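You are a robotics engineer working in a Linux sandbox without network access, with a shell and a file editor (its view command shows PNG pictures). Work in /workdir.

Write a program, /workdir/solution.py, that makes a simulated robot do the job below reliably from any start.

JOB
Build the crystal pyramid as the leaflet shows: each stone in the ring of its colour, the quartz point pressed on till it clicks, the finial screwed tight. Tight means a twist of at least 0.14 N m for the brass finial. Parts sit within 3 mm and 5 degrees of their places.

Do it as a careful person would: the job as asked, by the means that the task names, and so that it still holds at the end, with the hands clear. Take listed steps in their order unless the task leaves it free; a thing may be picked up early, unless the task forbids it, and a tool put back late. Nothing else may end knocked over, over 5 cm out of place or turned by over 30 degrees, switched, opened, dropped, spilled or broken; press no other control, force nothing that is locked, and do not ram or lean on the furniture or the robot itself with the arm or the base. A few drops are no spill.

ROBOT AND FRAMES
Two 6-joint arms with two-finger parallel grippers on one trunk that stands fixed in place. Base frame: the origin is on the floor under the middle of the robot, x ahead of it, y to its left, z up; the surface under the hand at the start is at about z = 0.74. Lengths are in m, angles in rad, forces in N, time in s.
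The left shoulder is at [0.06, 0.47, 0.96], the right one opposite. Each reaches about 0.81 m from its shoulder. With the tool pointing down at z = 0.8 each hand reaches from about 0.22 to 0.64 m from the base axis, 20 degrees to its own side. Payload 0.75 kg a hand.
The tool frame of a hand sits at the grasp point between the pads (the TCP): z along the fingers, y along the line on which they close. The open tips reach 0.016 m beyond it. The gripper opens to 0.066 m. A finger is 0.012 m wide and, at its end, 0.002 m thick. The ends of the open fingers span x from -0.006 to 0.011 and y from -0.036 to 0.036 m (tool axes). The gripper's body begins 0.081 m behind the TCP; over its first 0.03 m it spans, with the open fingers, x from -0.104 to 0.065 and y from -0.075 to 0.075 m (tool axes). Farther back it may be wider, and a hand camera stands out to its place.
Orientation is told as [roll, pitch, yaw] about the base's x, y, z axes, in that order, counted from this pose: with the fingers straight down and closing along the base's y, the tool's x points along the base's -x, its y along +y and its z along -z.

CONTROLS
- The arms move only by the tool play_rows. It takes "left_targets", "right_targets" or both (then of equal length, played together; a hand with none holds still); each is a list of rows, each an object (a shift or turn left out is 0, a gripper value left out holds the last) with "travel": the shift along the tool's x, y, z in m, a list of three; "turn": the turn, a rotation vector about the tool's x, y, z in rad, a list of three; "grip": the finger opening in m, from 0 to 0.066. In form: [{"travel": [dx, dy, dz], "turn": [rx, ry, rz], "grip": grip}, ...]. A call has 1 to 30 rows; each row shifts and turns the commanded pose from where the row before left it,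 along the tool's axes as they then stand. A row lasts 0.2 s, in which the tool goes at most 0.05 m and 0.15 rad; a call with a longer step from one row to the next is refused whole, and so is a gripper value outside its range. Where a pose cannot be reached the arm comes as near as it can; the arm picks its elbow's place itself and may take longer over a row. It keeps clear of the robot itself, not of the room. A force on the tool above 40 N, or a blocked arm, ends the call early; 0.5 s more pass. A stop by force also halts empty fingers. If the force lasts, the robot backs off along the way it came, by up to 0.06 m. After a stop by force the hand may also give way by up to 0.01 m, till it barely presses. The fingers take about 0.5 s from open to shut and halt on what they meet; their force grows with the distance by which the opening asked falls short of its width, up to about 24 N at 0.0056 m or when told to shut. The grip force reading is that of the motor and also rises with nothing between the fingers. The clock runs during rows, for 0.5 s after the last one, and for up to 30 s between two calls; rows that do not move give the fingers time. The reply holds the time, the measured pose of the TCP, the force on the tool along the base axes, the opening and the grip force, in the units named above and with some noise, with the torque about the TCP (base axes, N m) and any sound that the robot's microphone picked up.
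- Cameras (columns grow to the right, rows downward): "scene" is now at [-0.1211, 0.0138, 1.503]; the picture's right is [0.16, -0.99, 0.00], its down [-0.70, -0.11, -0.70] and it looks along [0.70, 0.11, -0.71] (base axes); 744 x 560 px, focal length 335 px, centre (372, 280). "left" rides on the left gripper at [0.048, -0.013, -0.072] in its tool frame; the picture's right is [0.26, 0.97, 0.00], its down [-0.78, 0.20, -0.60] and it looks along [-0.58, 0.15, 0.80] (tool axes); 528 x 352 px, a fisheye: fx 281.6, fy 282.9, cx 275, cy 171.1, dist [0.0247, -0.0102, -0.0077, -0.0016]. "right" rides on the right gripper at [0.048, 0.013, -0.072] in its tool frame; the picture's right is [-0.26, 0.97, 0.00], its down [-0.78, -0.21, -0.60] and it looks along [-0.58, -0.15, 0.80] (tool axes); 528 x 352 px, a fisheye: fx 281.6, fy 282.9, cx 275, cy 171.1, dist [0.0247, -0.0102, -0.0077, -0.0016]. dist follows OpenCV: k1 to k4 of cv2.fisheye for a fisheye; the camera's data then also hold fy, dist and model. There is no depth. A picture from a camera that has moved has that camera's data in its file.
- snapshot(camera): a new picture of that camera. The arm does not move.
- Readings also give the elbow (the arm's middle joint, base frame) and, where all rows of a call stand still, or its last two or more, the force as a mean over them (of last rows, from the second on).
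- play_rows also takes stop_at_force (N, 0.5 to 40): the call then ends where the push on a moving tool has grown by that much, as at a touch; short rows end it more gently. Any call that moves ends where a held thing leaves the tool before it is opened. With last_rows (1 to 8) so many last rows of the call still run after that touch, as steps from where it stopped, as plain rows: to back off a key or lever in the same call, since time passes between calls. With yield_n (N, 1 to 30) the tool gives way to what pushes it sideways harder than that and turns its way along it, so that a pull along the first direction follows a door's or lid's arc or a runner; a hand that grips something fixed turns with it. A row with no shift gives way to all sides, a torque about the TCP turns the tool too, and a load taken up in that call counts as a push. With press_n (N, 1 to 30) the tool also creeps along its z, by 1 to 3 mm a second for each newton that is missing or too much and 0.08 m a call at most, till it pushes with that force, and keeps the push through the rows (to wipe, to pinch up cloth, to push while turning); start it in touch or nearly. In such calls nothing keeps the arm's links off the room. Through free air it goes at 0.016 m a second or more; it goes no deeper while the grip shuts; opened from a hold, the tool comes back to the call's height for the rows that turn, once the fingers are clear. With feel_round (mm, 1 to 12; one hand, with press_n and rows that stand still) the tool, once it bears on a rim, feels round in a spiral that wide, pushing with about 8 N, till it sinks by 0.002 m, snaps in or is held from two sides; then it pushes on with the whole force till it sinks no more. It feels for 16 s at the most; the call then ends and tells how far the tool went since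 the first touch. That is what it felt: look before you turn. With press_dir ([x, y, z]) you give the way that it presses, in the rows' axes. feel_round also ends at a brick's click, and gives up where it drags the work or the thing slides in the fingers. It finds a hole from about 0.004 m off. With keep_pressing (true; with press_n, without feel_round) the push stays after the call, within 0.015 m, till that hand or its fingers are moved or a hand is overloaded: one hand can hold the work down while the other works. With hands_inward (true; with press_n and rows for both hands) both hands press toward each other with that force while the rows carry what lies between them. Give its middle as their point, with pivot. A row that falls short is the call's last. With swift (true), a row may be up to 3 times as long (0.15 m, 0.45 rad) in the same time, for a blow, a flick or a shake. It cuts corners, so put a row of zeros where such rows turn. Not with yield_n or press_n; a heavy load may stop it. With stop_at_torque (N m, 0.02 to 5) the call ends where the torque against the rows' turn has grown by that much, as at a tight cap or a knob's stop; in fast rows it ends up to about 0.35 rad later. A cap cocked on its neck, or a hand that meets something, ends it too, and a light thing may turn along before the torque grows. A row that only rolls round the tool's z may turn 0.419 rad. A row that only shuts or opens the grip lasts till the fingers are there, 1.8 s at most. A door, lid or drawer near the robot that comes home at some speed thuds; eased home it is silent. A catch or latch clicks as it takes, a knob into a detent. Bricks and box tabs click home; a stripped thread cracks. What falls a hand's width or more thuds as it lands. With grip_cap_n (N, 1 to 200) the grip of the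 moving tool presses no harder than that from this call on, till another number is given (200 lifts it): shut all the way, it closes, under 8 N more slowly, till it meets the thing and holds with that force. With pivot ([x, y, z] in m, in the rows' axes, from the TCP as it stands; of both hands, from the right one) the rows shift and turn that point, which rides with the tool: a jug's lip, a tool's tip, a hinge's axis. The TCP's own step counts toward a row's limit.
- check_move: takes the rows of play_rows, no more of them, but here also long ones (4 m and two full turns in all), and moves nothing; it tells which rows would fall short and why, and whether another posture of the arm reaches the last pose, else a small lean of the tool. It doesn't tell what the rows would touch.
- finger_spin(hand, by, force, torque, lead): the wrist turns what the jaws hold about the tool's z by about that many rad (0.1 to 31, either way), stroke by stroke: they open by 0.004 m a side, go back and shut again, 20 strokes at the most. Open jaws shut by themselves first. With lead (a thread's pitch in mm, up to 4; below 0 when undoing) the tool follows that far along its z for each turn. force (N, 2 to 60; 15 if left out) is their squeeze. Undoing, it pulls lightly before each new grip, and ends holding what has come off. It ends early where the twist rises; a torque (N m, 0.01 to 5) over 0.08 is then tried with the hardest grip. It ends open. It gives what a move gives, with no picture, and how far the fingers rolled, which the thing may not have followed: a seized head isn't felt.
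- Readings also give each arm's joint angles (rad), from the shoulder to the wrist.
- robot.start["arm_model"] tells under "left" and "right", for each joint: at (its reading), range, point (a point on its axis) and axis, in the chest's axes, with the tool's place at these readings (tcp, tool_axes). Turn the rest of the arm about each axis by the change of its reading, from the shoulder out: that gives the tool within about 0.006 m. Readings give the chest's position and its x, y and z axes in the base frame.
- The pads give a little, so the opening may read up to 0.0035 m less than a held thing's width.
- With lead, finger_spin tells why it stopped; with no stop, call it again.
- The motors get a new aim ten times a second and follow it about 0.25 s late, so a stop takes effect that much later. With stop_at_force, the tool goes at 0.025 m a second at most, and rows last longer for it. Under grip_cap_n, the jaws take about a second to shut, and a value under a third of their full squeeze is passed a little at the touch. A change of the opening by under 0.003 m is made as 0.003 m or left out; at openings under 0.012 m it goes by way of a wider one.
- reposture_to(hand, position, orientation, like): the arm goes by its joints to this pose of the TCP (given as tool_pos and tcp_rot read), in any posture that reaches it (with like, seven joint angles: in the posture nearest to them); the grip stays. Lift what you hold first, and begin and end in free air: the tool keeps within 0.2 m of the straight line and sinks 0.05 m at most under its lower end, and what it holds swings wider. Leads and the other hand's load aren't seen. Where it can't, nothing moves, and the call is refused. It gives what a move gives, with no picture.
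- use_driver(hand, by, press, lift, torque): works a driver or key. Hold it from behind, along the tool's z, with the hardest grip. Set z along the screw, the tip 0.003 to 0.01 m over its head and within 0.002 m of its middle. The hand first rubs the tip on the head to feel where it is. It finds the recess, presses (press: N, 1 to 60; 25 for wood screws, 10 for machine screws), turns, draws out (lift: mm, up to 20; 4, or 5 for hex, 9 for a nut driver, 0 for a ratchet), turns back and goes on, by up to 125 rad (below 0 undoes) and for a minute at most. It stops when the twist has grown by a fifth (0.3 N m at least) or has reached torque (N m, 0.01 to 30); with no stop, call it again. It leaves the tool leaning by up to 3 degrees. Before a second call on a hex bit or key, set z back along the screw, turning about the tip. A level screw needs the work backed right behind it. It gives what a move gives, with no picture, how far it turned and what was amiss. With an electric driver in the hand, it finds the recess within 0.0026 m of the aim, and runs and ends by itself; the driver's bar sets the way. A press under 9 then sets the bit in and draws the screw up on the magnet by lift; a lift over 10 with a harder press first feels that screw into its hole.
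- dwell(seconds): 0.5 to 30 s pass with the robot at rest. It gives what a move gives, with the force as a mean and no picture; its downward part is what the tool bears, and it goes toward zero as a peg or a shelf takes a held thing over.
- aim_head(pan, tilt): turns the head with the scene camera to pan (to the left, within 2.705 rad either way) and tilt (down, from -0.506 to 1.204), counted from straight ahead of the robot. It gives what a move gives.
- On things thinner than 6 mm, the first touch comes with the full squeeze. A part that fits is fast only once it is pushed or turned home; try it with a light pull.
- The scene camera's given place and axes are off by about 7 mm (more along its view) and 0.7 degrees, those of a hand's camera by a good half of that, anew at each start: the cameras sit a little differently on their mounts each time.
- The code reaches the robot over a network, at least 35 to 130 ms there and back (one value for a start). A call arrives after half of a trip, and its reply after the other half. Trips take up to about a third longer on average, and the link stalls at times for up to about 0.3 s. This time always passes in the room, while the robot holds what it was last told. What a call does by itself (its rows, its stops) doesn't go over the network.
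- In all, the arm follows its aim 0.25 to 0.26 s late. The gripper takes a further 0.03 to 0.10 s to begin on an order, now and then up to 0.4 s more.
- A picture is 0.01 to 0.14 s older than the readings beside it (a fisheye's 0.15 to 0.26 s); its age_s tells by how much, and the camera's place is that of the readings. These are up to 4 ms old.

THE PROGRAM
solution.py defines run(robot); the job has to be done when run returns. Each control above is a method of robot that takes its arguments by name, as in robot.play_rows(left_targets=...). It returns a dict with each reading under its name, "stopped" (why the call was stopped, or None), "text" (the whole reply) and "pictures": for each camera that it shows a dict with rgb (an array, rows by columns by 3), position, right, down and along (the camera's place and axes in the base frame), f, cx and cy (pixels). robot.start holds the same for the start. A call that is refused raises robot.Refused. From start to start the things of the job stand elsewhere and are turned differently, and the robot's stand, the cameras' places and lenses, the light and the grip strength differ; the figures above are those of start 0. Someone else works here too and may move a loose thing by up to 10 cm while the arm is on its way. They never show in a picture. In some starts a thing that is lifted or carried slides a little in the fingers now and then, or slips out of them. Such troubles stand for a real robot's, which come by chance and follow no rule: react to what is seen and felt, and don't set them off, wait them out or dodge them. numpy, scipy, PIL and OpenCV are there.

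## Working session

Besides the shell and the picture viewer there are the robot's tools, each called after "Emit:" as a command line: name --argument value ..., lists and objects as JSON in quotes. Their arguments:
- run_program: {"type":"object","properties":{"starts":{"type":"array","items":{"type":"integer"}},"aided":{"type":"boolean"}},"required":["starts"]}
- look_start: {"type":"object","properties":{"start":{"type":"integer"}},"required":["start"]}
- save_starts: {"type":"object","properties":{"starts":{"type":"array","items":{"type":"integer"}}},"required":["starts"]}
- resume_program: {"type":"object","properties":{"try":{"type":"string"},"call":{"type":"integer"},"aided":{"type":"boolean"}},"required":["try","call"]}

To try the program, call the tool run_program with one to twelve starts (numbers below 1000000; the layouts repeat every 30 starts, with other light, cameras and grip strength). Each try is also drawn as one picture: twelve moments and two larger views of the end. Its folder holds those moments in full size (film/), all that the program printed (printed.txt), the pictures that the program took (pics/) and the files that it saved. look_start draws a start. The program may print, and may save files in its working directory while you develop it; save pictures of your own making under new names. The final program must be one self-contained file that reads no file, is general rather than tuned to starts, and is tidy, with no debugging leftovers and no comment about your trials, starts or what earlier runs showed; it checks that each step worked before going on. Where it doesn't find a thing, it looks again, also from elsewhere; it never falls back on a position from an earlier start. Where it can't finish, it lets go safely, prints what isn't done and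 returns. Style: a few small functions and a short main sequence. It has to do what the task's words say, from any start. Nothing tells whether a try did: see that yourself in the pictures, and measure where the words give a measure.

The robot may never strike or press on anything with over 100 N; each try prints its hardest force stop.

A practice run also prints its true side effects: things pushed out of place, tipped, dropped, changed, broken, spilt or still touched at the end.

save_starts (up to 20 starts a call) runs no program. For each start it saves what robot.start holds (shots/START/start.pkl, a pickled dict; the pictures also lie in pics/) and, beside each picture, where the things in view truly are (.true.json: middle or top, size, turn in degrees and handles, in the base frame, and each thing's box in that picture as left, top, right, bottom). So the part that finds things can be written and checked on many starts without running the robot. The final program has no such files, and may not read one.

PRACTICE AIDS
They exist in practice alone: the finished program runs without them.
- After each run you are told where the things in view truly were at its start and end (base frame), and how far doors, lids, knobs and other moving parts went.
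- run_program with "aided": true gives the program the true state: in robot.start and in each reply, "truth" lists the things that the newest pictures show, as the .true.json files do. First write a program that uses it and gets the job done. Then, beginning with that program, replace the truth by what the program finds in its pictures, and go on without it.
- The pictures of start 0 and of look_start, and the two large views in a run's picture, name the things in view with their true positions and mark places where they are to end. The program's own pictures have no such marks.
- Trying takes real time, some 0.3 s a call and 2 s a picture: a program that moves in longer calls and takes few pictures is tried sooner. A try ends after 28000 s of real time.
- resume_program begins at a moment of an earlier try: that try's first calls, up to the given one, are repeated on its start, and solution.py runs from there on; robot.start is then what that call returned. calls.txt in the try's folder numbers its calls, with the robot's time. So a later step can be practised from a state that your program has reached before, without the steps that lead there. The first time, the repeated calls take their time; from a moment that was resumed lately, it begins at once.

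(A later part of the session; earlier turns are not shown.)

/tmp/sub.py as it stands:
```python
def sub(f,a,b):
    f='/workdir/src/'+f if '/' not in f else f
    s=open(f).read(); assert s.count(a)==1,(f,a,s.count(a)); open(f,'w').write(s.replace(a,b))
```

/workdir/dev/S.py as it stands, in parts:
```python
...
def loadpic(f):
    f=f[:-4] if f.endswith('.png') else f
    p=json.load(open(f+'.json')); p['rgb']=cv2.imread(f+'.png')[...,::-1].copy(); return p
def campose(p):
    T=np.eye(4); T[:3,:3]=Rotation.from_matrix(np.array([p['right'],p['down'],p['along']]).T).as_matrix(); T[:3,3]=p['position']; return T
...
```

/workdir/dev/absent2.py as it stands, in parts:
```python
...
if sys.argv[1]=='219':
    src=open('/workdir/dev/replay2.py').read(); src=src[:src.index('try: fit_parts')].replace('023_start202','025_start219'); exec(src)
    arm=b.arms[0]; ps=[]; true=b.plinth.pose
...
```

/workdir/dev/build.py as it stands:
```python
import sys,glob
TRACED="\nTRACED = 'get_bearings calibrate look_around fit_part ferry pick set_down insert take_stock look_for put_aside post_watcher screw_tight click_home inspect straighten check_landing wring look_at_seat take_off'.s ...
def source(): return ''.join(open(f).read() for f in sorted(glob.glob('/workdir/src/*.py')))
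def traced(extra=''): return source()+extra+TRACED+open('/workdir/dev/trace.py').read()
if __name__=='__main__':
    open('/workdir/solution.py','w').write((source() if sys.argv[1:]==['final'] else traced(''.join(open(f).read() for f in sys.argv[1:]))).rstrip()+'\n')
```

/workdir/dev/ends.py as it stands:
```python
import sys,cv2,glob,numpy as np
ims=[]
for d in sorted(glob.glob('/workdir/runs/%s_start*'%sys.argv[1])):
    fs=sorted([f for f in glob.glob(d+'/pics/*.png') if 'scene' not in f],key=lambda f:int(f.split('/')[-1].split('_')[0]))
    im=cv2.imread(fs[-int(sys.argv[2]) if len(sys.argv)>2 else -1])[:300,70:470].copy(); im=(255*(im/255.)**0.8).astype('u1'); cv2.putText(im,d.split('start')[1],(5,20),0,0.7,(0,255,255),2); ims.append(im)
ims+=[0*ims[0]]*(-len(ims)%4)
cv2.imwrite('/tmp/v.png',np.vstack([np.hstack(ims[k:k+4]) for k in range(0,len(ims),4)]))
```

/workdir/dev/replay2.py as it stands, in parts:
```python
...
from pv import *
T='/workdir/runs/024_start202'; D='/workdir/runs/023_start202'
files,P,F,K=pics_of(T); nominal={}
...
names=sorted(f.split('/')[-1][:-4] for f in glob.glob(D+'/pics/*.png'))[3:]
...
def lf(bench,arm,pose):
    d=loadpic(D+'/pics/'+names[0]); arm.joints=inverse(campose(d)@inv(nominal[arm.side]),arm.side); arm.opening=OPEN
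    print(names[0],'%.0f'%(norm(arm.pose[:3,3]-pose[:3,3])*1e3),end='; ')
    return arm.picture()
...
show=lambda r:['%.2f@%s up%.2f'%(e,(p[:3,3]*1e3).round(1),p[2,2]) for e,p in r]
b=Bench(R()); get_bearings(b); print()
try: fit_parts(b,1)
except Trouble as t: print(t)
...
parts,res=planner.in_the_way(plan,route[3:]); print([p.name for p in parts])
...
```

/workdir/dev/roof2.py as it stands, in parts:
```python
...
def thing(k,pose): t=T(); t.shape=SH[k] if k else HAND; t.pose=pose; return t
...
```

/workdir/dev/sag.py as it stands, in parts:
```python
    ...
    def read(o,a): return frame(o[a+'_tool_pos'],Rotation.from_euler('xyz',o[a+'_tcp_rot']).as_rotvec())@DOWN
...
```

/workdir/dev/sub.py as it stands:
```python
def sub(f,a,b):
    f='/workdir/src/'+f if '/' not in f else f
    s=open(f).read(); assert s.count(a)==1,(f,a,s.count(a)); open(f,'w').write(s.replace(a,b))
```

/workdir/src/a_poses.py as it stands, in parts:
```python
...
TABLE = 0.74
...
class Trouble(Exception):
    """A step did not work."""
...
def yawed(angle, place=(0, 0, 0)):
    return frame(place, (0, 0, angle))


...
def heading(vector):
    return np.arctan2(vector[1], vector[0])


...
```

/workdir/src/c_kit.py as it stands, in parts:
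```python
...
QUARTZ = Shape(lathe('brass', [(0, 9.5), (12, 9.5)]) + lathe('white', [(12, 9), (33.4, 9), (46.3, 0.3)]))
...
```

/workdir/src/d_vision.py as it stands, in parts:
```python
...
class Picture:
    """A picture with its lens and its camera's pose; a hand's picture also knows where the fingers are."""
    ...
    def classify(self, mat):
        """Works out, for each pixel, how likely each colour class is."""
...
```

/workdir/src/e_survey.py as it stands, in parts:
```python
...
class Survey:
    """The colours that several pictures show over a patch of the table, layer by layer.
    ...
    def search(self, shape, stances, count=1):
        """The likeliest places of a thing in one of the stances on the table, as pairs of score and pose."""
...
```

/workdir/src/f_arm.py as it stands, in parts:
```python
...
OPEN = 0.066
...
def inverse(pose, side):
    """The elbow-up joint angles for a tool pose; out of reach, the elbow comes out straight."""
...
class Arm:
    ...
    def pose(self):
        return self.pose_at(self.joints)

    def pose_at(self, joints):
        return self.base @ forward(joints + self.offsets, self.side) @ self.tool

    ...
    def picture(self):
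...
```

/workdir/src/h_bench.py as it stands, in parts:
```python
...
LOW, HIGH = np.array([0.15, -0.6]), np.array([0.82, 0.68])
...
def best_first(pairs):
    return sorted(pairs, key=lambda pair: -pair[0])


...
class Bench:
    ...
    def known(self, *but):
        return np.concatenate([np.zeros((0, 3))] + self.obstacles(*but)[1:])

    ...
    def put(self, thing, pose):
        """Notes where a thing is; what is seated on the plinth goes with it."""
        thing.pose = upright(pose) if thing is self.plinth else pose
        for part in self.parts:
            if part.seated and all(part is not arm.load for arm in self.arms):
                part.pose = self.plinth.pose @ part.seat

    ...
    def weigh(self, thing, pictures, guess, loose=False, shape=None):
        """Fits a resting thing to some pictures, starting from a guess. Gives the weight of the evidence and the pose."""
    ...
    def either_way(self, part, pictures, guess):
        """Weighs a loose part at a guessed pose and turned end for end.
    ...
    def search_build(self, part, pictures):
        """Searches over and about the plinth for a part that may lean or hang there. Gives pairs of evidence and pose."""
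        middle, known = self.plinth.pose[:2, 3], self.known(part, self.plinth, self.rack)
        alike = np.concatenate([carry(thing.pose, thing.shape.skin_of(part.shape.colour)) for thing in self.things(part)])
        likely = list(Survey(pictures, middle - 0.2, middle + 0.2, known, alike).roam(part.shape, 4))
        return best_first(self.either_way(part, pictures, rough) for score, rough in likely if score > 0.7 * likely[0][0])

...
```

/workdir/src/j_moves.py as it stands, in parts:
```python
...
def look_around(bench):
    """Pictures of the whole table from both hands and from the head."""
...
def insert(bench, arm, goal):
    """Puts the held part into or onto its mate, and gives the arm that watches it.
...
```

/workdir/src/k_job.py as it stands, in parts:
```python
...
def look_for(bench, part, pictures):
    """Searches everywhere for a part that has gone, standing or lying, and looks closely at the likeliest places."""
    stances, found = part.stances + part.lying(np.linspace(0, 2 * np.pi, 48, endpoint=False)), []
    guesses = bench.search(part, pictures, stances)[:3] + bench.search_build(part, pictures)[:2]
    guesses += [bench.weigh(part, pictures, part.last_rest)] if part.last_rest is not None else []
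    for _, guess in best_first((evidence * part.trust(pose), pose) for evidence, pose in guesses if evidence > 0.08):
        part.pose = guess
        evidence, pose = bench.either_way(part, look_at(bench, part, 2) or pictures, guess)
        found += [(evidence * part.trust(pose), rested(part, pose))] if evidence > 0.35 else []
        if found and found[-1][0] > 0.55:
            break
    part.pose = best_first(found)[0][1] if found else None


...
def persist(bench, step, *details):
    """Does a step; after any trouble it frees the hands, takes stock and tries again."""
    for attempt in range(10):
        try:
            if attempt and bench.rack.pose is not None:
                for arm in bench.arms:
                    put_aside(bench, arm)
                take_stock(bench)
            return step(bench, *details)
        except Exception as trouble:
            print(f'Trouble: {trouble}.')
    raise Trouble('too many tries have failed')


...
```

View /tmp/v.png

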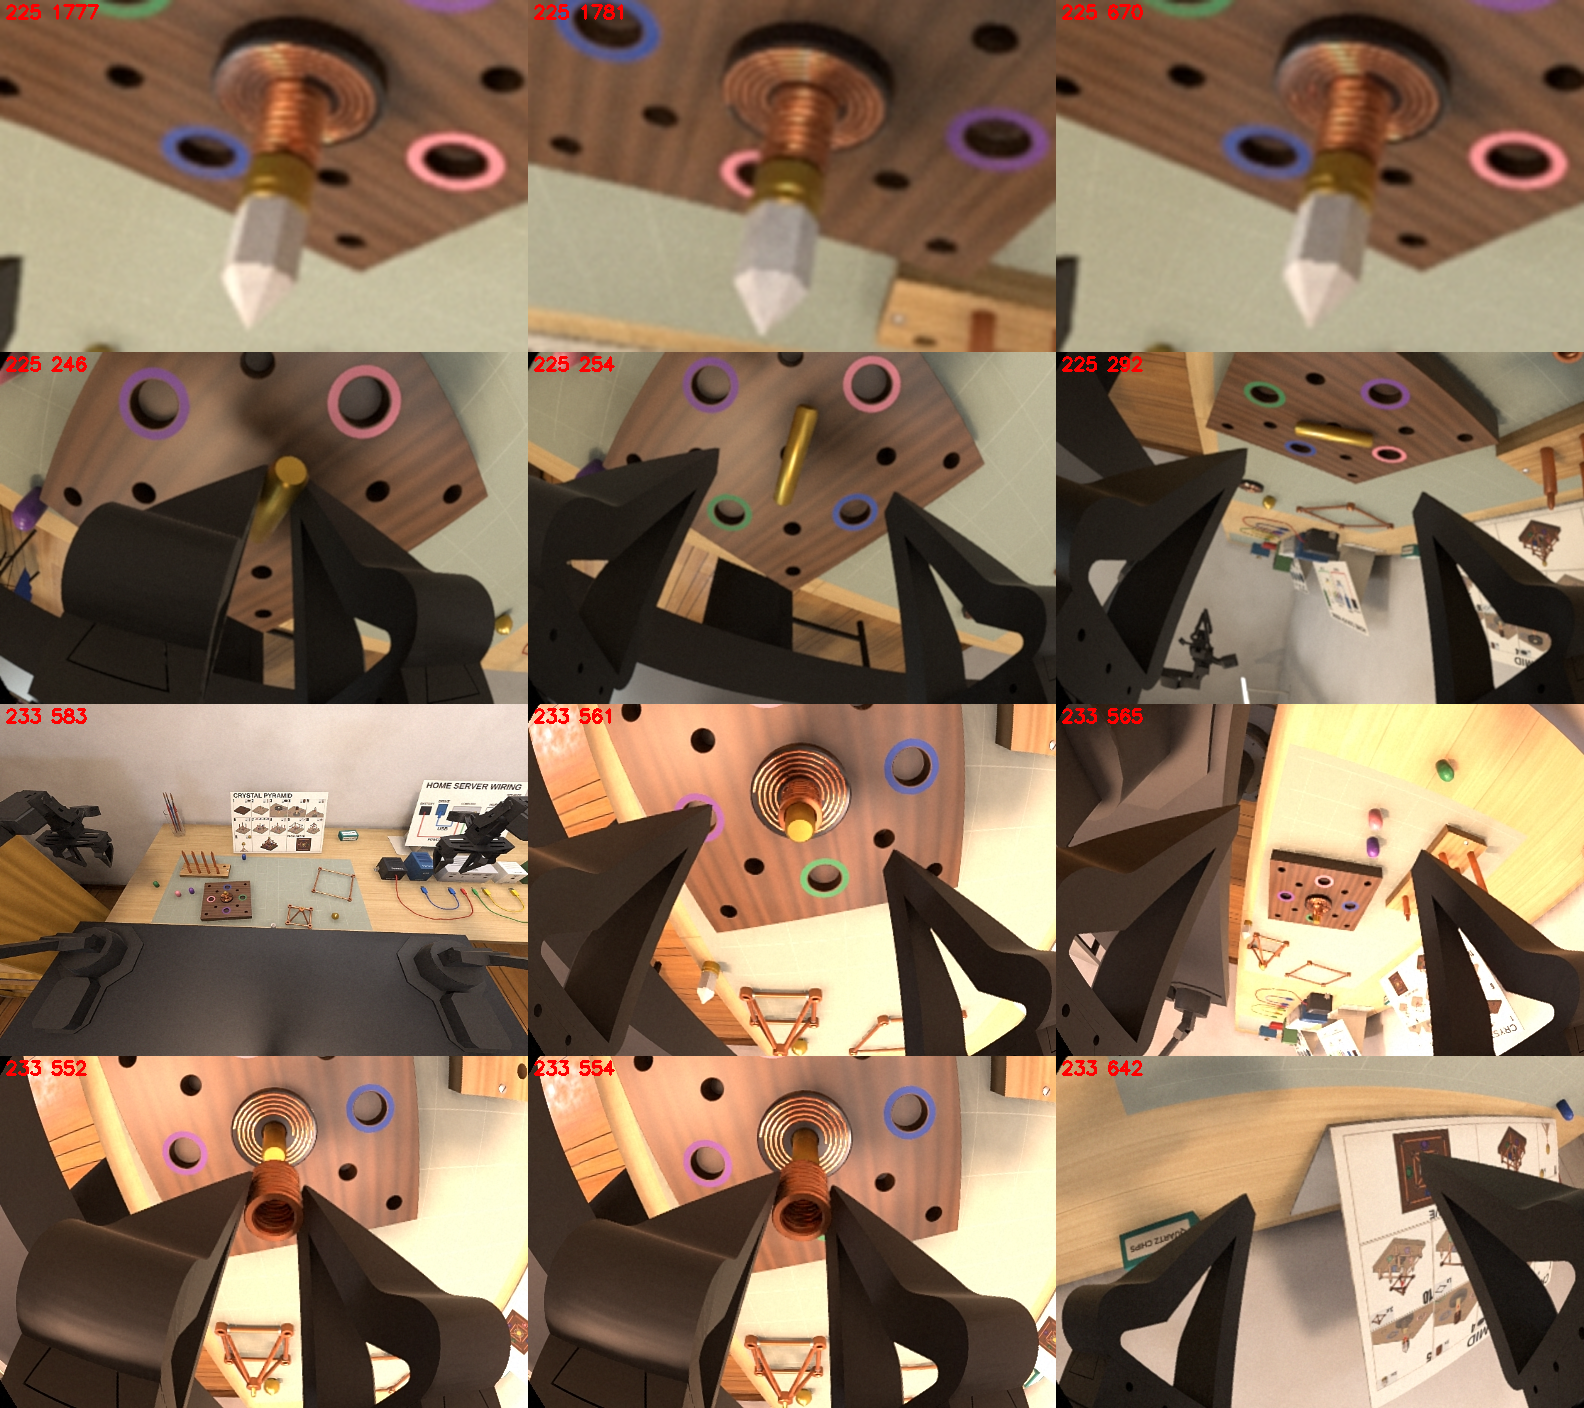

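```bash
cd /workdir; cat > /tmp/r6.py <<'E'
src=open('/workdir/dev/replay2.py').read(); src=src[:src.index('try: fit_parts')].replace('023_start202','026_start233').replace("    print(names[0],","    0 and print(names[0],"); exec(src)
q=b.parts[3]; print('first',None if q.pose is None else show([(0,q.pose)]),'mat',b.mat[[0,2]].round(3).tolist(),[a.mat for a in b.arms])
while not names[0].startswith('565'): names.pop(0)
ps=look_around(b); q.pose=None
b.put(b.plinth,yawed(heading(b.plinth.pose[:,0]),(0.34,0.166,TABLE)))
for p in b.parts[:3]: p.seated=True
b.put(b.plinth,b.plinth.pose)
for name,sub in (('all',ps),('left',ps[:4]),('right',ps[4:8]),('right+head',ps[4:])):
    print(name,['%.2f@%s'%(s,(p[:2,3]*1e3).round()) for s,p in Survey(sub,LOW,HIGH,b.known(q)).search(QUARTZ,q.stances,7)])
    print('    ',show(b.search(q,sub,q.stances)),flush=True)
E
timeout 200 python3 /tmp/r6.py 2>&1 | tail -10 | cut -c1-330; grep -l spindle runs/01[5-9]_*/printed.txt runs/02*/printed.txt | while read f; do echo "$f: $(grep -m2 'Trouble.*spindle' $f | tr '\n' ' ') $(tail -1 $f | cut -c1-40)"; done | grep Trouble | cut -c1-200
```

```text
first None mat [[0.232, -0.378], [0.626, 0.412]] [array([255., 254., 218.]), array([185., 170., 144.])]
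all ['0.34@[636.  74.]', '0.32@[642. -18.]', '0.32@[638.  44.]', '0.32@[644. -88.]', '0.31@[644. -50.]', '0.30@[638.  18.]', '0.27@[ 650. -204.]']
     ['0.09@[638.3  85.  740.2] up1.00', '0.08@[646.9 -11.3 739.9] up1.00', '0.06@[635.5 -91.3 740.1] up1.00', '0.05@[636.3  44.8 740.1] up1.00']
left ['0.31@[636.  72.]', '0.31@[640.  44.]', '0.29@[642.  -4.]', '0.26@[644. -36.]', '0.25@[644. -76.]', '0.23@[668.  88.]', '0.23@[632.  20.]']
     ['0.11@[665.9 -38.1 740.2] up1.00', '0.07@[643.2  -3.5 740. ] up1.00', '0.06@[647.3  35.1 740.1] up1.00', '0.01@[638.7  80.2 740. ] up1.00']
right ['0.46@[224. -26.]', '0.27@[ 658. -238.]', '0.26@[ 718. -246.]', '0.26@[ 650. -206.]', '0.25@[646. -88.]', '0.25@[708. 574.]', '0.24@[642.  76.]']
     ['0.77@[222.  -19.  740.6] up1.00']
right+head ['0.39@[224. -22.]', '0.27@[ 658. -238.]', '0.26@[ 650. -204.]', '0.26@[646. -88.]', '0.26@[642.  74.]', '0.25@[ 718. -246.]', '0.25@[710. 578.]']
     ['0.72@[221.9 -18.9 740.5] up1.00', '0.12@[ 675.7 -241.5  740.7] up1.00', '0.06@[ 659.9 -204.9  740. ] up1.00', '0.05@[636.  -91.2 739.9] up1.00']
runs/017_start126/printed.txt: Trouble: the spindle is not to be seen.  The pyramid is built.
runs/026_start225/printed.txt: Trouble: the spindle is not to be seen. Trouble: the spindle cannot be reached.  Not done: quartz point, tall post, tall 
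```

```bash
cd /workdir; python3 - <<'E'
import sys; sys.path.insert(0,'dev')
from sub import sub
sub('k_job.py','''    """Searches everywhere for a part that has gone, standing or lying, and looks closely at the likeliest places."""
''','''    """Searches everywhere for a part that has gone, standing or lying, and looks closely at the likeliest places.

    A dazzled camera can drown out the other, so each is also asked alone if together they show nothing much.
    """
''')
sub('k_job.py','''    guesses = bench.search(part, pictures, stances)[:3] + bench.search_build(part, pictures)[:2]
''','''    guesses = bench.search(part, pictures, stances)[:3] + bench.search_build(part, pictures)[:2]
    for arm in bench.arms if best_first(guesses)[0][0] < 0.3 else []:
        guesses += bench.search(part, [picture for picture in pictures if picture.mount is arm.mount], stances)[:1]
''')
sub('k_job.py','''    """Does a step; after any trouble it frees the hands, takes stock and tries again."""
    for attempt in range(10):
        try:
            if attempt and bench.rack.pose is not None:
''','''    """Does a step; after any trouble it frees the hands, takes stock and tries again, unless the same one keeps coming back."""
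    troubles = collections.Counter()
    while troubles.total() < 10 and max(troubles.values(), default=0) < 6:
        try:
            if troubles and bench.rack.pose is not None:
''')
sub('k_job.py','''            print(f'Trouble: {trouble}.')
''','''            print(f'Trouble: {trouble}.')
            troubles[str(trouble)] += 1
''')
E
cat > /tmp/r7.py <<'E'
exec(open('/tmp/r6.py').read().split("for name,sub in")[0])
G['look_at']=lambda bench,thing,count:(print('look at',show([(0,thing.pose)])),[])[1]
t=time.time(); look_for(b,q,ps); print('found',None if q.pose is None else show([(0,q.pose)]),'%.0f s'%(time.time()-t))
true=yawed(0,(0.222,-0.019,TABLE)); arm=b.arms[0]
for n in ('561','565'):
    d=loadpic(D+'/pics/'+n+'_left'); j=inverse(campose(d)@inv(nominal[1]),1); p=Picture(d,arm.pose_at(j)@arm.lens,arm.mount,OPEN); p.classify(arm.mat)
    print(n,show([b.weigh(q,[p],true),b.either_way(q,[p],true)]))
n=[0]
def bad(bench): n[0]+=1; raise Trouble('x')
b.rack.pose=None
try: persist(b,bad)
except Trouble as t: print(n,t)
E
timeout 200 python3 /tmp/r7.py 2>&1 | tail -16 | cut -c1-250
```

```text
look at ['0.00@[222.  -19.  740.6] up1.00']
look at ['0.00@[489.1 227.2 907.7] up0.77']
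look at ['0.00@[499.3 183.4 894.2] up0.51']
look at ['0.00@[638.3  85.  740.2] up1.00']
look at ['0.00@[634.7  12.4 749.7] up0.00']
look at ['0.00@[646.9 -11.3 739.9] up1.00']
found ['0.00@[221.7 -19.5 740. ] up1.00'] 15 s
561 ['0.38@[220.7 -20.  740.2] up1.00', '0.46@[221.3 -18.7 740.7] up1.00']
565 ['0.33@[219.5 -22.6 740.1] up1.00', '0.34@[218.7 -20.6 741.7] up1.00']
Trouble: x.
Trouble: x.
Trouble: x.
Trouble: x.
Trouble: x.
Trouble: x.
[6] too many tries have failed
```

```bash
cd /workdir; python3 dev/build.py final; cp -r src old/src11; cp solution.py old/final11.py; md5sum solution.py; diff solution.py old/final10.py; python3 -c "import solution; print('imports', callable(solution.run))"; rm -rf __pycache__
```

```text
abbe412cd8878c31f3558487a5ac158d  solution.py
1815,1818c1815
<     """Searches everywhere for a part that has gone, standing or lying, and looks closely at the likeliest places.
< 
<     A dazzled camera can drown out the other, so each is also asked alone if together they show nothing much.
<     """
---
>     """Searches everywhere for a part that has gone, standing or lying, and looks closely at the likeliest places."""
1821,1822d1817
<     for arm in bench.arms if best_first(guesses)[0][0] < 0.3 else []:
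<         guesses += bench.search(part, [picture for picture in pictures if picture.mount is arm.mount], stances)[:1]
1948,1950c1943,1944
<     """Does a step; after any trouble it frees the hands, takes stock and tries again, unless the same one keeps coming back."""
<     troubles = collections.Counter()
<     while troubles.total() < 10 and max(troubles.values(), default=0) < 6:
---
>     """Does a step; after any trouble it frees the hands, takes stock and tries again."""
>     for attempt in range(10):
1952c1946
<             if troubles and bench.rack.pose is not None:
---
>             if attempt and bench.rack.pose is not None:
1959d1952
<             troubles[str(trouble)] += 1
imports True
```

Emit:
run_program --starts '[234,235,236,237,238,239,240,241,242,243]'

```text
start 234: the program ran to its end; ended at 1481 s after 775 calls; force stops 0; side effects: none; picture: runs/027_start234/film.png
truly, at the start (base frame, m): walnut plinth middle [0.52, 0.101, 0.753], turned 100.0 degrees; tall copper post middle [0.532, 0.465, 0.803], turned -90.0 degrees; tall copper post middle [0.532, 0.425, 0.803], turned -90.0 degrees; tall copper post middle [0.532, 0.385, 0.803], turned -90.0 degrees; tall copper post middle [0.532, 0.345, 0.803], turned -90.0 degrees; short copper post middle [0.488, 0.445, 0.778], turned -90.0 degrees; short copper post middle [0.488, 0.405, 0.778], turned -90.0 degrees; short copper post middle [0.488, 0.365, 0.778], turned -90.0 degrees; short copper post middle [0.488, 0.325, 0.778], turned -90.0 degrees; brass spindle middle [0.532, 0.305, 0.776], turned -90.0 degrees; black spiral disc middle [0.367, -0.173, 0.745], turned 149.0 degrees; copper coil middle [0.346, 0.274, 0.752], turned 174.0 degrees; purple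 stone middle [0.325, 0.187, 0.755], turned -104.0 degrees; green stone middle [0.277, 0.254, 0.755], turned 17.0 degrees; blue stone middle [0.313, 0.432, 0.755], turned -150.0 degrees; pink stone middle [0.361, 0.532, 0.755], turned -8.0 degrees
truly, at the end (base frame, m): walnut plinth middle [0.351, 0.125, 0.753], turned 91.0 degrees; tall copper post middle [0.311, 0.164, 0.806], turned -169.0 degrees; tall copper post middle [0.391, 0.165, 0.806], turned 38.0 degrees; tall copper post middle [0.392, 0.085, 0.806], turned -21.0 degrees; tall copper post middle [0.312, 0.084, 0.806], turned -144.0 degrees; short copper post middle [0.278, 0.196, 0.781], turned -87.0 degrees; short copper post middle [0.423, 0.198, 0.781], turned -135.0 degrees; short copper post middle [0.424, 0.054, 0.781], turned 106.0 degrees; short copper post middle [0.28, 0.052, 0.781], turned 46.0 degrees; black spiral disc middle [0.351, 0.125, 0.771], turned -121.0 degrees; copper coil middle [0.351, 0.125, 0.788], turned 173.0 degrees; purple stone middle [0.412, 0.125, 0.772], turned 45.0 degrees; green stone middle [0.351, 0.184, 0.772], turned 47.0 degrees; blue stone middle [0.291, 0.125, 0.772], turned 121.0 degrees; pink stone middle [0.352, 0.065, 0.772], turned 21.0 degrees; copper tie frame middle [0.351, 0.125, 0.806], turned -89.0 degrees
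The pyramid is built.

start 235: the program ran to its end; ended at 1465 s after 765 calls; force stops 0; side effects: none; picture: runs/027_start235/film.png
truly, at the start (base frame, m): walnut plinth middle [0.41, 0.039, 0.753], turned -4.0 degrees; tall copper post middle [0.532, 0.365, 0.803], turned -90.0 degrees; tall copper post middle [0.532, 0.325, 0.803], turned -90.0 degrees; tall copper post middle [0.532, 0.285, 0.803], turned -90.0 degrees; tall copper post middle [0.532, 0.245, 0.803], turned -90.0 degrees; short copper post middle [0.488, 0.345, 0.778], turned -90.0 degrees; short copper post middle [0.488, 0.305, 0.778], turned -90.0 degrees; short copper post middle [0.488, 0.265, 0.778], turned -90.0 degrees; short copper post middle [0.488, 0.225, 0.778], turned -90.0 degrees; brass spindle middle [0.532, 0.205, 0.776], turned -90.0 degrees; black spiral disc middle [0.332, 0.243, 0.745], turned -91.0 degrees; copper coil middle [0.409, -0.103, 0.752], turned -159.0 degrees; purple stone middle [0.437, 0.173, 0.755], turned -122.0 degrees; green stone middle [0.399, 0.295, 0.755], turned 125.0 degrees; blue stone middle [0.359, 0.363, 0.755], turned 171.0 degrees; pink stone middle [0.22, -0.082, 0.755], turned 150.0 degrees
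truly, at the end (base frame, m): walnut plinth middle [0.345, 0.107, 0.753], turned 3.0 degrees; tall copper post middle [0.382, 0.15, 0.806], turned 103.0 degrees; tall copper post middle [0.387, 0.07, 0.806], turned -12.0 degrees; tall copper post middle [0.307, 0.065, 0.806], turned -122.0 degrees; tall copper post middle [0.302, 0.144, 0.806], turned 128.0 degrees; short copper post middle [0.412, 0.183, 0.781], turned -74.0 degrees; short copper post middle [0.421, 0.039, 0.781], turned 153.0 degrees; short copper post middle [0.277, 0.031, 0.781], turned 48.0 degrees; short copper post middle [0.269, 0.175, 0.781], turned -41.0 degrees; black spiral disc middle [0.344, 0.107, 0.771], turned 47.0 degrees; copper coil middle [0.344, 0.107, 0.788], turned 160.0 degrees; purple stone middle [0.349, 0.047, 0.772], turned -89.0 degrees; green stone middle [0.405, 0.111, 0.772], turned -127.0 degrees; blue stone middle [0.341, 0.168, 0.772], turned -171.0 degrees; pink stone middle [0.285, 0.103, 0.772], turned -118.0 degrees; copper tie frame middle [0.345, 0.107, 0.806], turned 94.0 degrees
The pyramid is built.

start 236: the program ran to its end; ended at 1525 s after 791 calls; force stops 0; side effects: none; picture: runs/027_start236/film.png
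truly, at the start (base frame, m): walnut plinth middle [0.498, 0.09, 0.753], turned -80.0 degrees; tall copper post middle [0.582, 0.415, 0.803], turned -90.0 degrees; tall copper post middle [0.582, 0.375, 0.803], turned -90.0 degrees; tall copper post middle [0.582, 0.335, 0.803], turned -90.0 degrees; tall copper post middle [0.582, 0.295, 0.803], turned -90.0 degrees; short copper post middle [0.538, 0.395, 0.778], turned -90.0 degrees; short copper post middle [0.538, 0.355, 0.778], turned -90.0 degrees; short copper post middle [0.538, 0.315, 0.778], turned -90.0 degrees; short copper post middle [0.538, 0.275, 0.778], turned -90.0 degrees; brass spindle middle [0.582, 0.255, 0.776], turned -90.0 degrees; black spiral disc middle [0.441, 0.321, 0.745], turned -173.0 degrees; copper coil middle [0.412, -0.33, 0.752], turned -114.0 degrees; purple stone middle [0.373, 0.253, 0.755], turned -87.0 degrees; green stone middle [0.608, -0.05, 0.755], turned -77.0 degrees; blue stone middle [0.645, 0.231, 0.755], turned -116.0 degrees; pink stone middle [0.352, 0.069, 0.755], turned -178.0 degrees
truly, at the end (base frame, m): walnut plinth middle [0.399, 0.133, 0.753], turned -86.0 degrees; tall copper post middle [0.442, 0.097, 0.806], turned -139.0 degrees; tall copper post middle [0.362, 0.091, 0.806], turned -106.0 degrees; tall copper post middle [0.355, 0.17, 0.806], turned 128.0 degrees; tall copper post middle [0.435, 0.176, 0.806], turned 46.0 degrees; short copper post middle [0.475, 0.067, 0.781], turned -56.0 degrees; short copper post middle [0.332, 0.057, 0.781], turned 49.0 degrees; short copper post middle [0.322, 0.2, 0.781], turned -40.0 degrees; short copper post middle [0.465, 0.21, 0.781], turned -131.0 degrees; black spiral disc middle [0.399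, 0.133, 0.771], turned -155.0 degrees; copper coil middle [0.399, 0.133, 0.788], turned -155.0 degrees; purple stone middle [0.339, 0.129, 0.772], turned 21.0 degrees; green stone middle [0.402, 0.073, 0.772], turned -28.0 degrees; blue stone middle [0.458, 0.137, 0.772], turned 83.0 degrees; pink stone middle [0.395, 0.193, 0.772], turned 5.0 degrees; copper tie frame middle [0.399, 0.133, 0.806], turned -176.0 degrees
The pyramid is built.

start 237: the program ran to its end; ended at 1864 s after 979 calls; force stops 0; side effects: none; picture: runs/027_start237/film.png
truly, at the start (base frame, m): walnut plinth middle [0.454, 0.005, 0.753], turned -3.0 degrees; tall copper post middle [0.582, 0.315, 0.803], turned -90.0 degrees; tall copper post middle [0.582, 0.275, 0.803], turned -90.0 degrees; tall copper post middle [0.582, 0.235, 0.803], turned -90.0 degrees; tall copper post middle [0.582, 0.195, 0.803], turned -90.0 degrees; short copper post middle [0.538, 0.295, 0.778], turned -90.0 degrees; short copper post middle [0.538, 0.255, 0.778], turned -90.0 degrees; short copper post middle [0.538, 0.215, 0.778], turned -90.0 degrees; short copper post middle [0.538, 0.175, 0.778], turned -90.0 degrees; brass spindle middle [0.582, 0.155, 0.776], turned -90.0 degrees; black spiral disc middle [0.382, -0.181, 0.745], turned 111.0 degrees; copper coil middle [0.469, 0.242, 0.752], turned -19.0 degrees; purple stone middle [0.412, 0.193, 0.755], turned 102.0 degrees; green stone middle [0.585, 0.017, 0.755], turned 144.0 degrees; blue stone middle [0.564, 0.434, 0.755], turned -56.0 degrees; pink stone middle [0.627, 0.1, 0.755], turned 61.0 degrees
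truly, at the end (base frame, m): walnut plinth middle [0.378, 0.177, 0.753], turned -4.0 degrees; tall copper post middle [0.42, 0.214, 0.806], turned 98.0 degrees; tall copper post middle [0.415, 0.135, 0.806], turned -83.0 degrees; tall copper post middle [0.336, 0.14, 0.806], turned -147.0 degrees; tall copper post middle [0.34, 0.219, 0.806], turned 123.0 degrees; short copper post middle [0.454, 0.244, 0.781], turned 11.0 degrees; short copper post middle [0.444, 0.1, 0.781], turned 162.0 degrees; short copper post middle [0.301, 0.11, 0.781], turned 41.0 degrees; short copper post middle [0.311, 0.254, 0.781], turned -49.0 degrees; black spiral disc middle [0.378, 0.177, 0.771], turned -134.0 degrees; copper coil middle [0.378, 0.177, 0.788], turned 97.0 degrees; purple stone middle [0.374, 0.118, 0.772], turned -126.0 degrees; green stone middle [0.438, 0.173, 0.772], turned -159.0 degrees; blue stone middle [0.382, 0.237, 0.772], turned -90.0 degrees; pink stone middle [0.318, 0.182, 0.772], turned 88.0 degrees; copper tie frame middle [0.378, 0.177, 0.806], turned 86.0 degrees
Trouble: the disc is not where it was.
Trouble: the purple stone sits askew in the fingers.
The pyramid is built.

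start 238: the program ran to its end; ended at 1940 s after 1002 calls; force stops 0; side effects: none; picture: runs/027_start238/film.png
truly, at the start (base frame, m): walnut plinth middle [0.513, -0.081, 0.753], turned 84.0 degrees; tall copper post middle [0.632, 0.315, 0.803], turned -90.0 degrees; tall copper post middle [0.632, 0.275, 0.803], turned -90.0 degrees; tall copper post middle [0.632, 0.235, 0.803], turned -90.0 degrees; tall copper post middle [0.632, 0.195, 0.803], turned -90.0 degrees; short copper post middle [0.588, 0.295, 0.778], turned -90.0 degrees; short copper post middle [0.588, 0.255, 0.778], turned -90.0 degrees; short copper post middle [0.588, 0.215, 0.778], turned -90.0 degrees; short copper post middle [0.588, 0.175, 0.778], turned -90.0 degrees; brass spindle middle [0.632, 0.155, 0.776], turned -90.0 degrees; black spiral disc middle [0.37, 0.071, 0.745], turned -111.0 degrees; copper coil middle [0.441, 0.175, 0.752], turned -4.0 degrees; purple stone middle [0.501, 0.187, 0.755], turned 176.0 degrees; green stone middle [0.366, -0.142, 0.755], turned 6.0 degrees; blue stone middle [0.497, 0.264, 0.755], turned -111.0 degrees; pink stone middle [0.718, 0.151, 0.755], turned 54.0 degrees
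truly, at the end (base frame, m): walnut plinth middle [0.425, 0.248, 0.753], turned 86.0 degrees; tall copper post middle [0.388, 0.29, 0.806], turned -161.0 degrees; tall copper post middle [0.467, 0.285, 0.806], turned 97.0 degrees; tall copper post middle [0.463, 0.205, 0.806], turned -83.0 degrees; tall copper post middle [0.383, 0.21, 0.806], turned -144.0 degrees; short copper post middle [0.358, 0.324, 0.781], turned -123.0 degrees; short copper post middle [0.502, 0.315, 0.781], turned 131.0 degrees; short copper post middle [0.492, 0.171, 0.781], turned 11.0 degrees; short copper post middle [0.348, 0.181, 0.781], turned -52.0 degrees; black spiral disc middle [0.425, 0.248, 0.771], turned 141.0 degrees; copper coil middle [0.425, 0.248, 0.788], turned -150.0 degrees; purple stone middle [0.485, 0.244, 0.772], turned 98.0 degrees; green stone middle [0.429, 0.307, 0.772], turned -26.0 degrees; blue stone middle [0.365, 0.252, 0.772], turned -84.0 degrees; pink stone middle [0.421, 0.188, 0.772], turned 170.0 degrees; copper tie frame middle [0.425, 0.248, 0.806], turned 176.0 degrees
The pyramid is built.

start 239: the program ran to its end; ended at 1535 s after 834 calls; force stops 0; side effects: none; picture: runs/027_start239/film.png
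truly, at the start (base frame, m): walnut plinth middle [0.573, 0.108, 0.753], turned -134.0 degrees; tall copper post middle [0.632, 0.465, 0.803], turned -90.0 degrees; tall copper post middle [0.632, 0.425, 0.803], turned -90.0 degrees; tall copper post middle [0.632, 0.385, 0.803], turned -90.0 degrees; tall copper post middle [0.632, 0.345, 0.803], turned -90.0 degrees; short copper post middle [0.588, 0.445, 0.778], turned -90.0 degrees; short copper post middle [0.588, 0.405, 0.778], turned -90.0 degrees; short copper post middle [0.588, 0.365, 0.778], turned -90.0 degrees; short copper post middle [0.588, 0.325, 0.778], turned -90.0 degrees; brass spindle middle [0.632, 0.305, 0.776], turned -90.0 degrees; black spiral disc middle [0.392, 0.319, 0.745], turned 57.0 degrees; copper coil middle [0.583, -0.146, 0.752], turned -51.0 degrees; purple stone middle [0.348, 0.232, 0.755], turned -54.0 degrees; green stone middle [0.492, 0.367, 0.755], turned 132.0 degrees; blue stone middle [0.471, 0.287, 0.755], turned 113.0 degrees; pink stone middle [0.532, 0.539, 0.755], turned 117.0 degrees
truly, at the end (base frame, m): walnut plinth middle [0.439, 0.158, 0.753], turned -92.0 degrees; tall copper post middle [0.478, 0.117, 0.806], turned 157.0 degrees; tall copper post middle [0.398, 0.119, 0.806], turned -105.0 degrees; tall copper post middle [0.4, 0.199, 0.806], turned 164.0 degrees; tall copper post middle [0.48, 0.197, 0.806], turned 102.0 degrees; short copper post middle [0.509, 0.084, 0.781], turned -106.0 degrees; short copper post middle [0.365, 0.088, 0.781], turned -107.0 degrees; short copper post middle [0.369, 0.232, 0.781], turned -47.0 degrees; short copper post middle [0.513, 0.228, 0.781], turned 123.0 degrees; black spiral disc middle [0.439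, 0.158, 0.771], turned 2.0 degrees; copper coil middle [0.44, 0.158, 0.788], turned 53.0 degrees; purple stone middle [0.379, 0.16, 0.772], turned -114.0 degrees; green stone middle [0.437, 0.098, 0.772], turned -94.0 degrees; blue stone middle [0.499, 0.156, 0.772], turned 99.0 degrees; pink stone middle [0.44, 0.218, 0.772], turned 87.0 degrees; copper tie frame middle [0.439, 0.158, 0.806], turned 178.0 degrees
The pyramid is built.

start 240: the program ran to its end; ended at 1717 s after 878 calls; force stops 1, the hardest at 43 N; side effects: none; picture: runs/027_start240/film.png
truly, at the start (base frame, m): walnut plinth middle [0.395, 0.044, 0.753], turned -90.0 degrees; tall copper post middle [0.482, 0.365, 0.803], turned -90.0 degrees; tall copper post middle [0.482, 0.325, 0.803], turned -90.0 degrees; tall copper post middle [0.482, 0.285, 0.803], turned -90.0 degrees; tall copper post middle [0.482, 0.245, 0.803], turned -90.0 degrees; short copper post middle [0.438, 0.345, 0.778], turned -90.0 degrees; short copper post middle [0.438, 0.305, 0.778], turned -90.0 degrees; short copper post middle [0.438, 0.265, 0.778], turned -90.0 degrees; short copper post middle [0.438, 0.225, 0.778], turned -90.0 degrees; brass spindle middle [0.482, 0.205, 0.776], turned -90.0 degrees; black spiral disc middle [0.246, 0.113, 0.745], turned 10.0 degrees; copper coil middle [0.522, 0.162, 0.752], turned 11.0 degrees; purple stone middle [0.698, 0.287, 0.755], turned 57.0 degrees; green stone middle [0.519, 0.069, 0.755], turned 62.0 degrees; blue stone middle [0.213, 0.204, 0.755], turned -116.0 degrees; pink stone middle [0.255, 0.377, 0.755], turned 172.0 degrees
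truly, at the end (base frame, m): walnut plinth middle [0.348, 0.071, 0.753], turned -88.0 degrees; tall copper post middle [0.39, 0.033, 0.806], turned -5.0 degrees; tall copper post middle [0.31, 0.029, 0.806], turned -122.0 degrees; tall copper post middle [0.306, 0.109, 0.806], turned 131.0 degrees; tall copper post middle [0.386, 0.113, 0.806], turned 37.0 degrees; short copper post middle [0.423, 0.002, 0.781], turned 139.0 degrees; short copper post middle [0.279, -0.004, 0.781], turned 48.0 degrees; short copper post middle [0.273, 0.14, 0.781], turned -42.0 degrees; short copper post middle [0.417, 0.146, 0.781], turned -133.0 degrees; black spiral disc middle [0.348, 0.072, 0.771], turned 9.0 degrees; copper coil middle [0.348, 0.072, 0.788], turned -73.0 degrees; purple stone middle [0.288, 0.068, 0.772], turned 178.0 degrees; green stone middle [0.35, 0.012, 0.772], turned 154.0 degrees; blue stone middle [0.407, 0.074, 0.772], turned -113.0 degrees; pink stone middle [0.345, 0.132, 0.772], turned -141.0 degrees; copper tie frame middle [0.348, 0.071, 0.806], turned -178.0 degrees
Trouble: the tie frame is not where it was.
The pyramid is built.

start 241: the program ran to its end; ended at 1711 s after 875 calls; force stops 0; side effects: none; picture: runs/027_start241/film.png
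truly, at the start (base frame, m): walnut plinth middle [0.474, -0.032, 0.753], turned -89.0 degrees; tall copper post middle [0.582, 0.315, 0.803], turned -90.0 degrees; tall copper post middle [0.582, 0.275, 0.803], turned -90.0 degrees; tall copper post middle [0.582, 0.235, 0.803], turned -90.0 degrees; tall copper post middle [0.582, 0.195, 0.803], turned -90.0 degrees; short copper post middle [0.538, 0.295, 0.778], turned -90.0 degrees; short copper post middle [0.538, 0.255, 0.778], turned -90.0 degrees; short copper post middle [0.538, 0.215, 0.778], turned -90.0 degrees; short copper post middle [0.538, 0.175, 0.778], turned -90.0 degrees; brass spindle middle [0.582, 0.155, 0.776], turned -90.0 degrees; black spiral disc middle [0.603, -0.246, 0.745], turned -92.0 degrees; copper coil middle [0.619, 0.073, 0.752], turned 79.0 degrees; purple stone middle [0.306, 0.049, 0.755], turned -135.0 degrees; green stone middle [0.61, -0.184, 0.755], turned 7.0 degrees; blue stone middle [0.38, 0.099, 0.755], turned -74.0 degrees; pink stone middle [0.477, 0.266, 0.755], turned 166.0 degrees
truly, at the end (base frame, m): walnut plinth middle [0.378, 0.136, 0.753], turned -92.0 degrees; tall copper post middle [0.417, 0.095, 0.806], turned -134.0 degrees; tall copper post middle [0.337, 0.097, 0.806], turned -110.0 degrees; tall copper post middle [0.339, 0.177, 0.806], turned 143.0 degrees; tall copper post middle [0.419, 0.175, 0.806], turned 39.0 degrees; short copper post middle [0.448, 0.062, 0.781], turned 104.0 degrees; short copper post middle [0.304, 0.066, 0.781], turned 43.0 degrees; short copper post middle [0.308, 0.21, 0.781], turned -46.0 degrees; short copper post middle [0.452, 0.206, 0.781], turned -136.0 degrees; black spiral disc middle [0.378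, 0.136, 0.771], turned 103.0 degrees; copper coil middle [0.379, 0.136, 0.788], turned -73.0 degrees; purple stone middle [0.318, 0.137, 0.772], turned -107.0 degrees; green stone middle [0.377, 0.076, 0.772], turned 65.0 degrees; blue stone middle [0.438, 0.134, 0.772], turned 90.0 degrees; pink stone middle [0.38, 0.196, 0.772], turned -15.0 degrees; copper tie frame middle [0.378, 0.136, 0.806], turned -2.0 degrees
Trouble: the fingers do not get down to the plinth.
The pyramid is built.

start 242: the program ran to its end; ended at 1573 s after 837 calls; force stops 0; side effects: none; picture: runs/027_start242/film.png
truly, at the start (base frame, m): walnut plinth middle [0.492, 0.095, 0.753], turned -92.0 degrees; tall copper post middle [0.632, 0.415, 0.803], turned -90.0 degrees; tall copper post middle [0.632, 0.375, 0.803], turned -90.0 degrees; tall copper post middle [0.632, 0.335, 0.803], turned -90.0 degrees; tall copper post middle [0.632, 0.295, 0.803], turned -90.0 degrees; short copper post middle [0.588, 0.395, 0.778], turned -90.0 degrees; short copper post middle [0.588, 0.355, 0.778], turned -90.0 degrees; short copper post middle [0.588, 0.315, 0.778], turned -90.0 degrees; short copper post middle [0.588, 0.275, 0.778], turned -90.0 degrees; brass spindle middle [0.632, 0.255, 0.776], turned -90.0 degrees; black spiral disc middle [0.718, 0.259, 0.745], turned 171.0 degrees; copper coil middle [0.333, -0.098, 0.752], turned 55.0 degrees; purple stone middle [0.463, 0.326, 0.755], turned -139.0 degrees; green stone middle [0.663, 0.167, 0.755], turned -63.0 degrees; blue stone middle [0.522, 0.284, 0.755], turned -138.0 degrees; pink stone middle [0.466, 0.242, 0.755], turned 60.0 degrees
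truly, at the end (base frame, m): walnut plinth middle [0.428, 0.155, 0.753], turned -93.0 degrees; tall copper post middle [0.465, 0.113, 0.806], turned 157.0 degrees; tall copper post middle [0.386, 0.117, 0.806], turned -95.0 degrees; tall copper post middle [0.39, 0.197, 0.806], turned 160.0 degrees; tall copper post middle [0.47, 0.193, 0.806], turned 8.0 degrees; short copper post middle [0.495, 0.079, 0.781], turned -108.0 degrees; short copper post middle [0.351, 0.088, 0.781], turned -93.0 degrees; short copper post middle [0.36, 0.231, 0.781], turned -49.0 degrees; short copper post middle [0.504, 0.223, 0.781], turned 131.0 degrees; black spiral disc middle [0.428, 0.155, 0.771], turned -117.0 degrees; copper coil middle [0.428, 0.155, 0.788], turned 157.0 degrees; purple stone middle [0.367, 0.159, 0.772], turned -37.0 degrees; green stone middle [0.425, 0.095, 0.772], turned 113.0 degrees; blue stone middle [0.487, 0.152, 0.772], turned -49.0 degrees; pink stone middle [0.432, 0.216, 0.772], turned 72.0 degrees; copper tie frame middle [0.428, 0.155, 0.806], turned -3.0 degrees
The pyramid is built.

start 243: the program ran to its end; ended at 1753 s after 911 calls; force stops 0; side effects: none; picture: runs/027_start243/film.png
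truly, at the start (base frame, m): walnut plinth middle [0.516, -0.015, 0.753], turned -95.0 degrees; tall copper post middle [0.582, 0.315, 0.803], turned -90.0 degrees; tall copper post middle [0.582, 0.275, 0.803], turned -90.0 degrees; tall copper post middle [0.582, 0.235, 0.803], turned -90.0 degrees; tall copper post middle [0.582, 0.195, 0.803], turned -90.0 degrees; short copper post middle [0.538, 0.295, 0.778], turned -90.0 degrees; short copper post middle [0.538, 0.255, 0.778], turned -90.0 degrees; short copper post middle [0.538, 0.215, 0.778], turned -90.0 degrees; short copper post middle [0.538, 0.175, 0.778], turned -90.0 degrees; brass spindle middle [0.582, 0.155, 0.776], turned -90.0 degrees; black spiral disc middle [0.355, 0.018, 0.745], turned 152.0 degrees; copper coil middle [0.424, -0.264, 0.752], turned 3.0 degrees; purple stone middle [0.433, 0.125, 0.755], turned 1.0 degrees; green stone middle [0.429, 0.362, 0.755], turned -67.0 degrees; blue stone middle [0.283, 0.163, 0.755], turned 75.0 degrees; pink stone middle [0.341, -0.122, 0.755], turned -131.0 degrees
truly, at the end (base frame, m): walnut plinth middle [0.387, 0.178, 0.753], turned -94.0 degrees; tall copper post middle [0.424, 0.135, 0.806], turned -6.0 degrees; tall copper post middle [0.344, 0.141, 0.806], turned 37.0 degrees; tall copper post middle [0.349, 0.22, 0.806], turned 141.0 degrees; tall copper post middle [0.429, 0.215, 0.806], turned 34.0 degrees; short copper post middle [0.453, 0.1, 0.781], turned -109.0 degrees; short copper post middle [0.309, 0.111, 0.781], turned 26.0 degrees; short copper post middle [0.32, 0.255, 0.781], turned -49.0 degrees; short copper post middle [0.464, 0.244, 0.781], turned -140.0 degrees; black spiral disc middle [0.387, 0.177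, 0.771], turned 42.0 degrees; copper coil middle [0.387, 0.177, 0.788], turned 150.0 degrees; purple stone middle [0.326, 0.182, 0.772], turned -19.0 degrees; green stone middle [0.381, 0.118, 0.772], turned 130.0 degrees; blue stone middle [0.447, 0.173, 0.772], turned 145.0 degrees; pink stone middle [0.392, 0.237, 0.772], turned -167.0 degrees; copper tie frame middle [0.387, 0.177, 0.806], turned 176.0 degrees
The pyramid is built.
```

```bash
cd /workdir; md5sum solution.py old/final11.py; python3 dev/ends.py 027 2; ls -la /tmp/v.png; python3 -c "
from PIL import Image; print(Image.open('/tmp/v.png').size)"
```

```text
abbe412cd8878c31f3558487a5ac158d  solution.py
abbe412cd8878c31f3558487a5ac158d  old/final11.py
-rw-r--r-- 1 agent agent 1894163 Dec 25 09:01 /tmp/v.png
(1600, 900)
```

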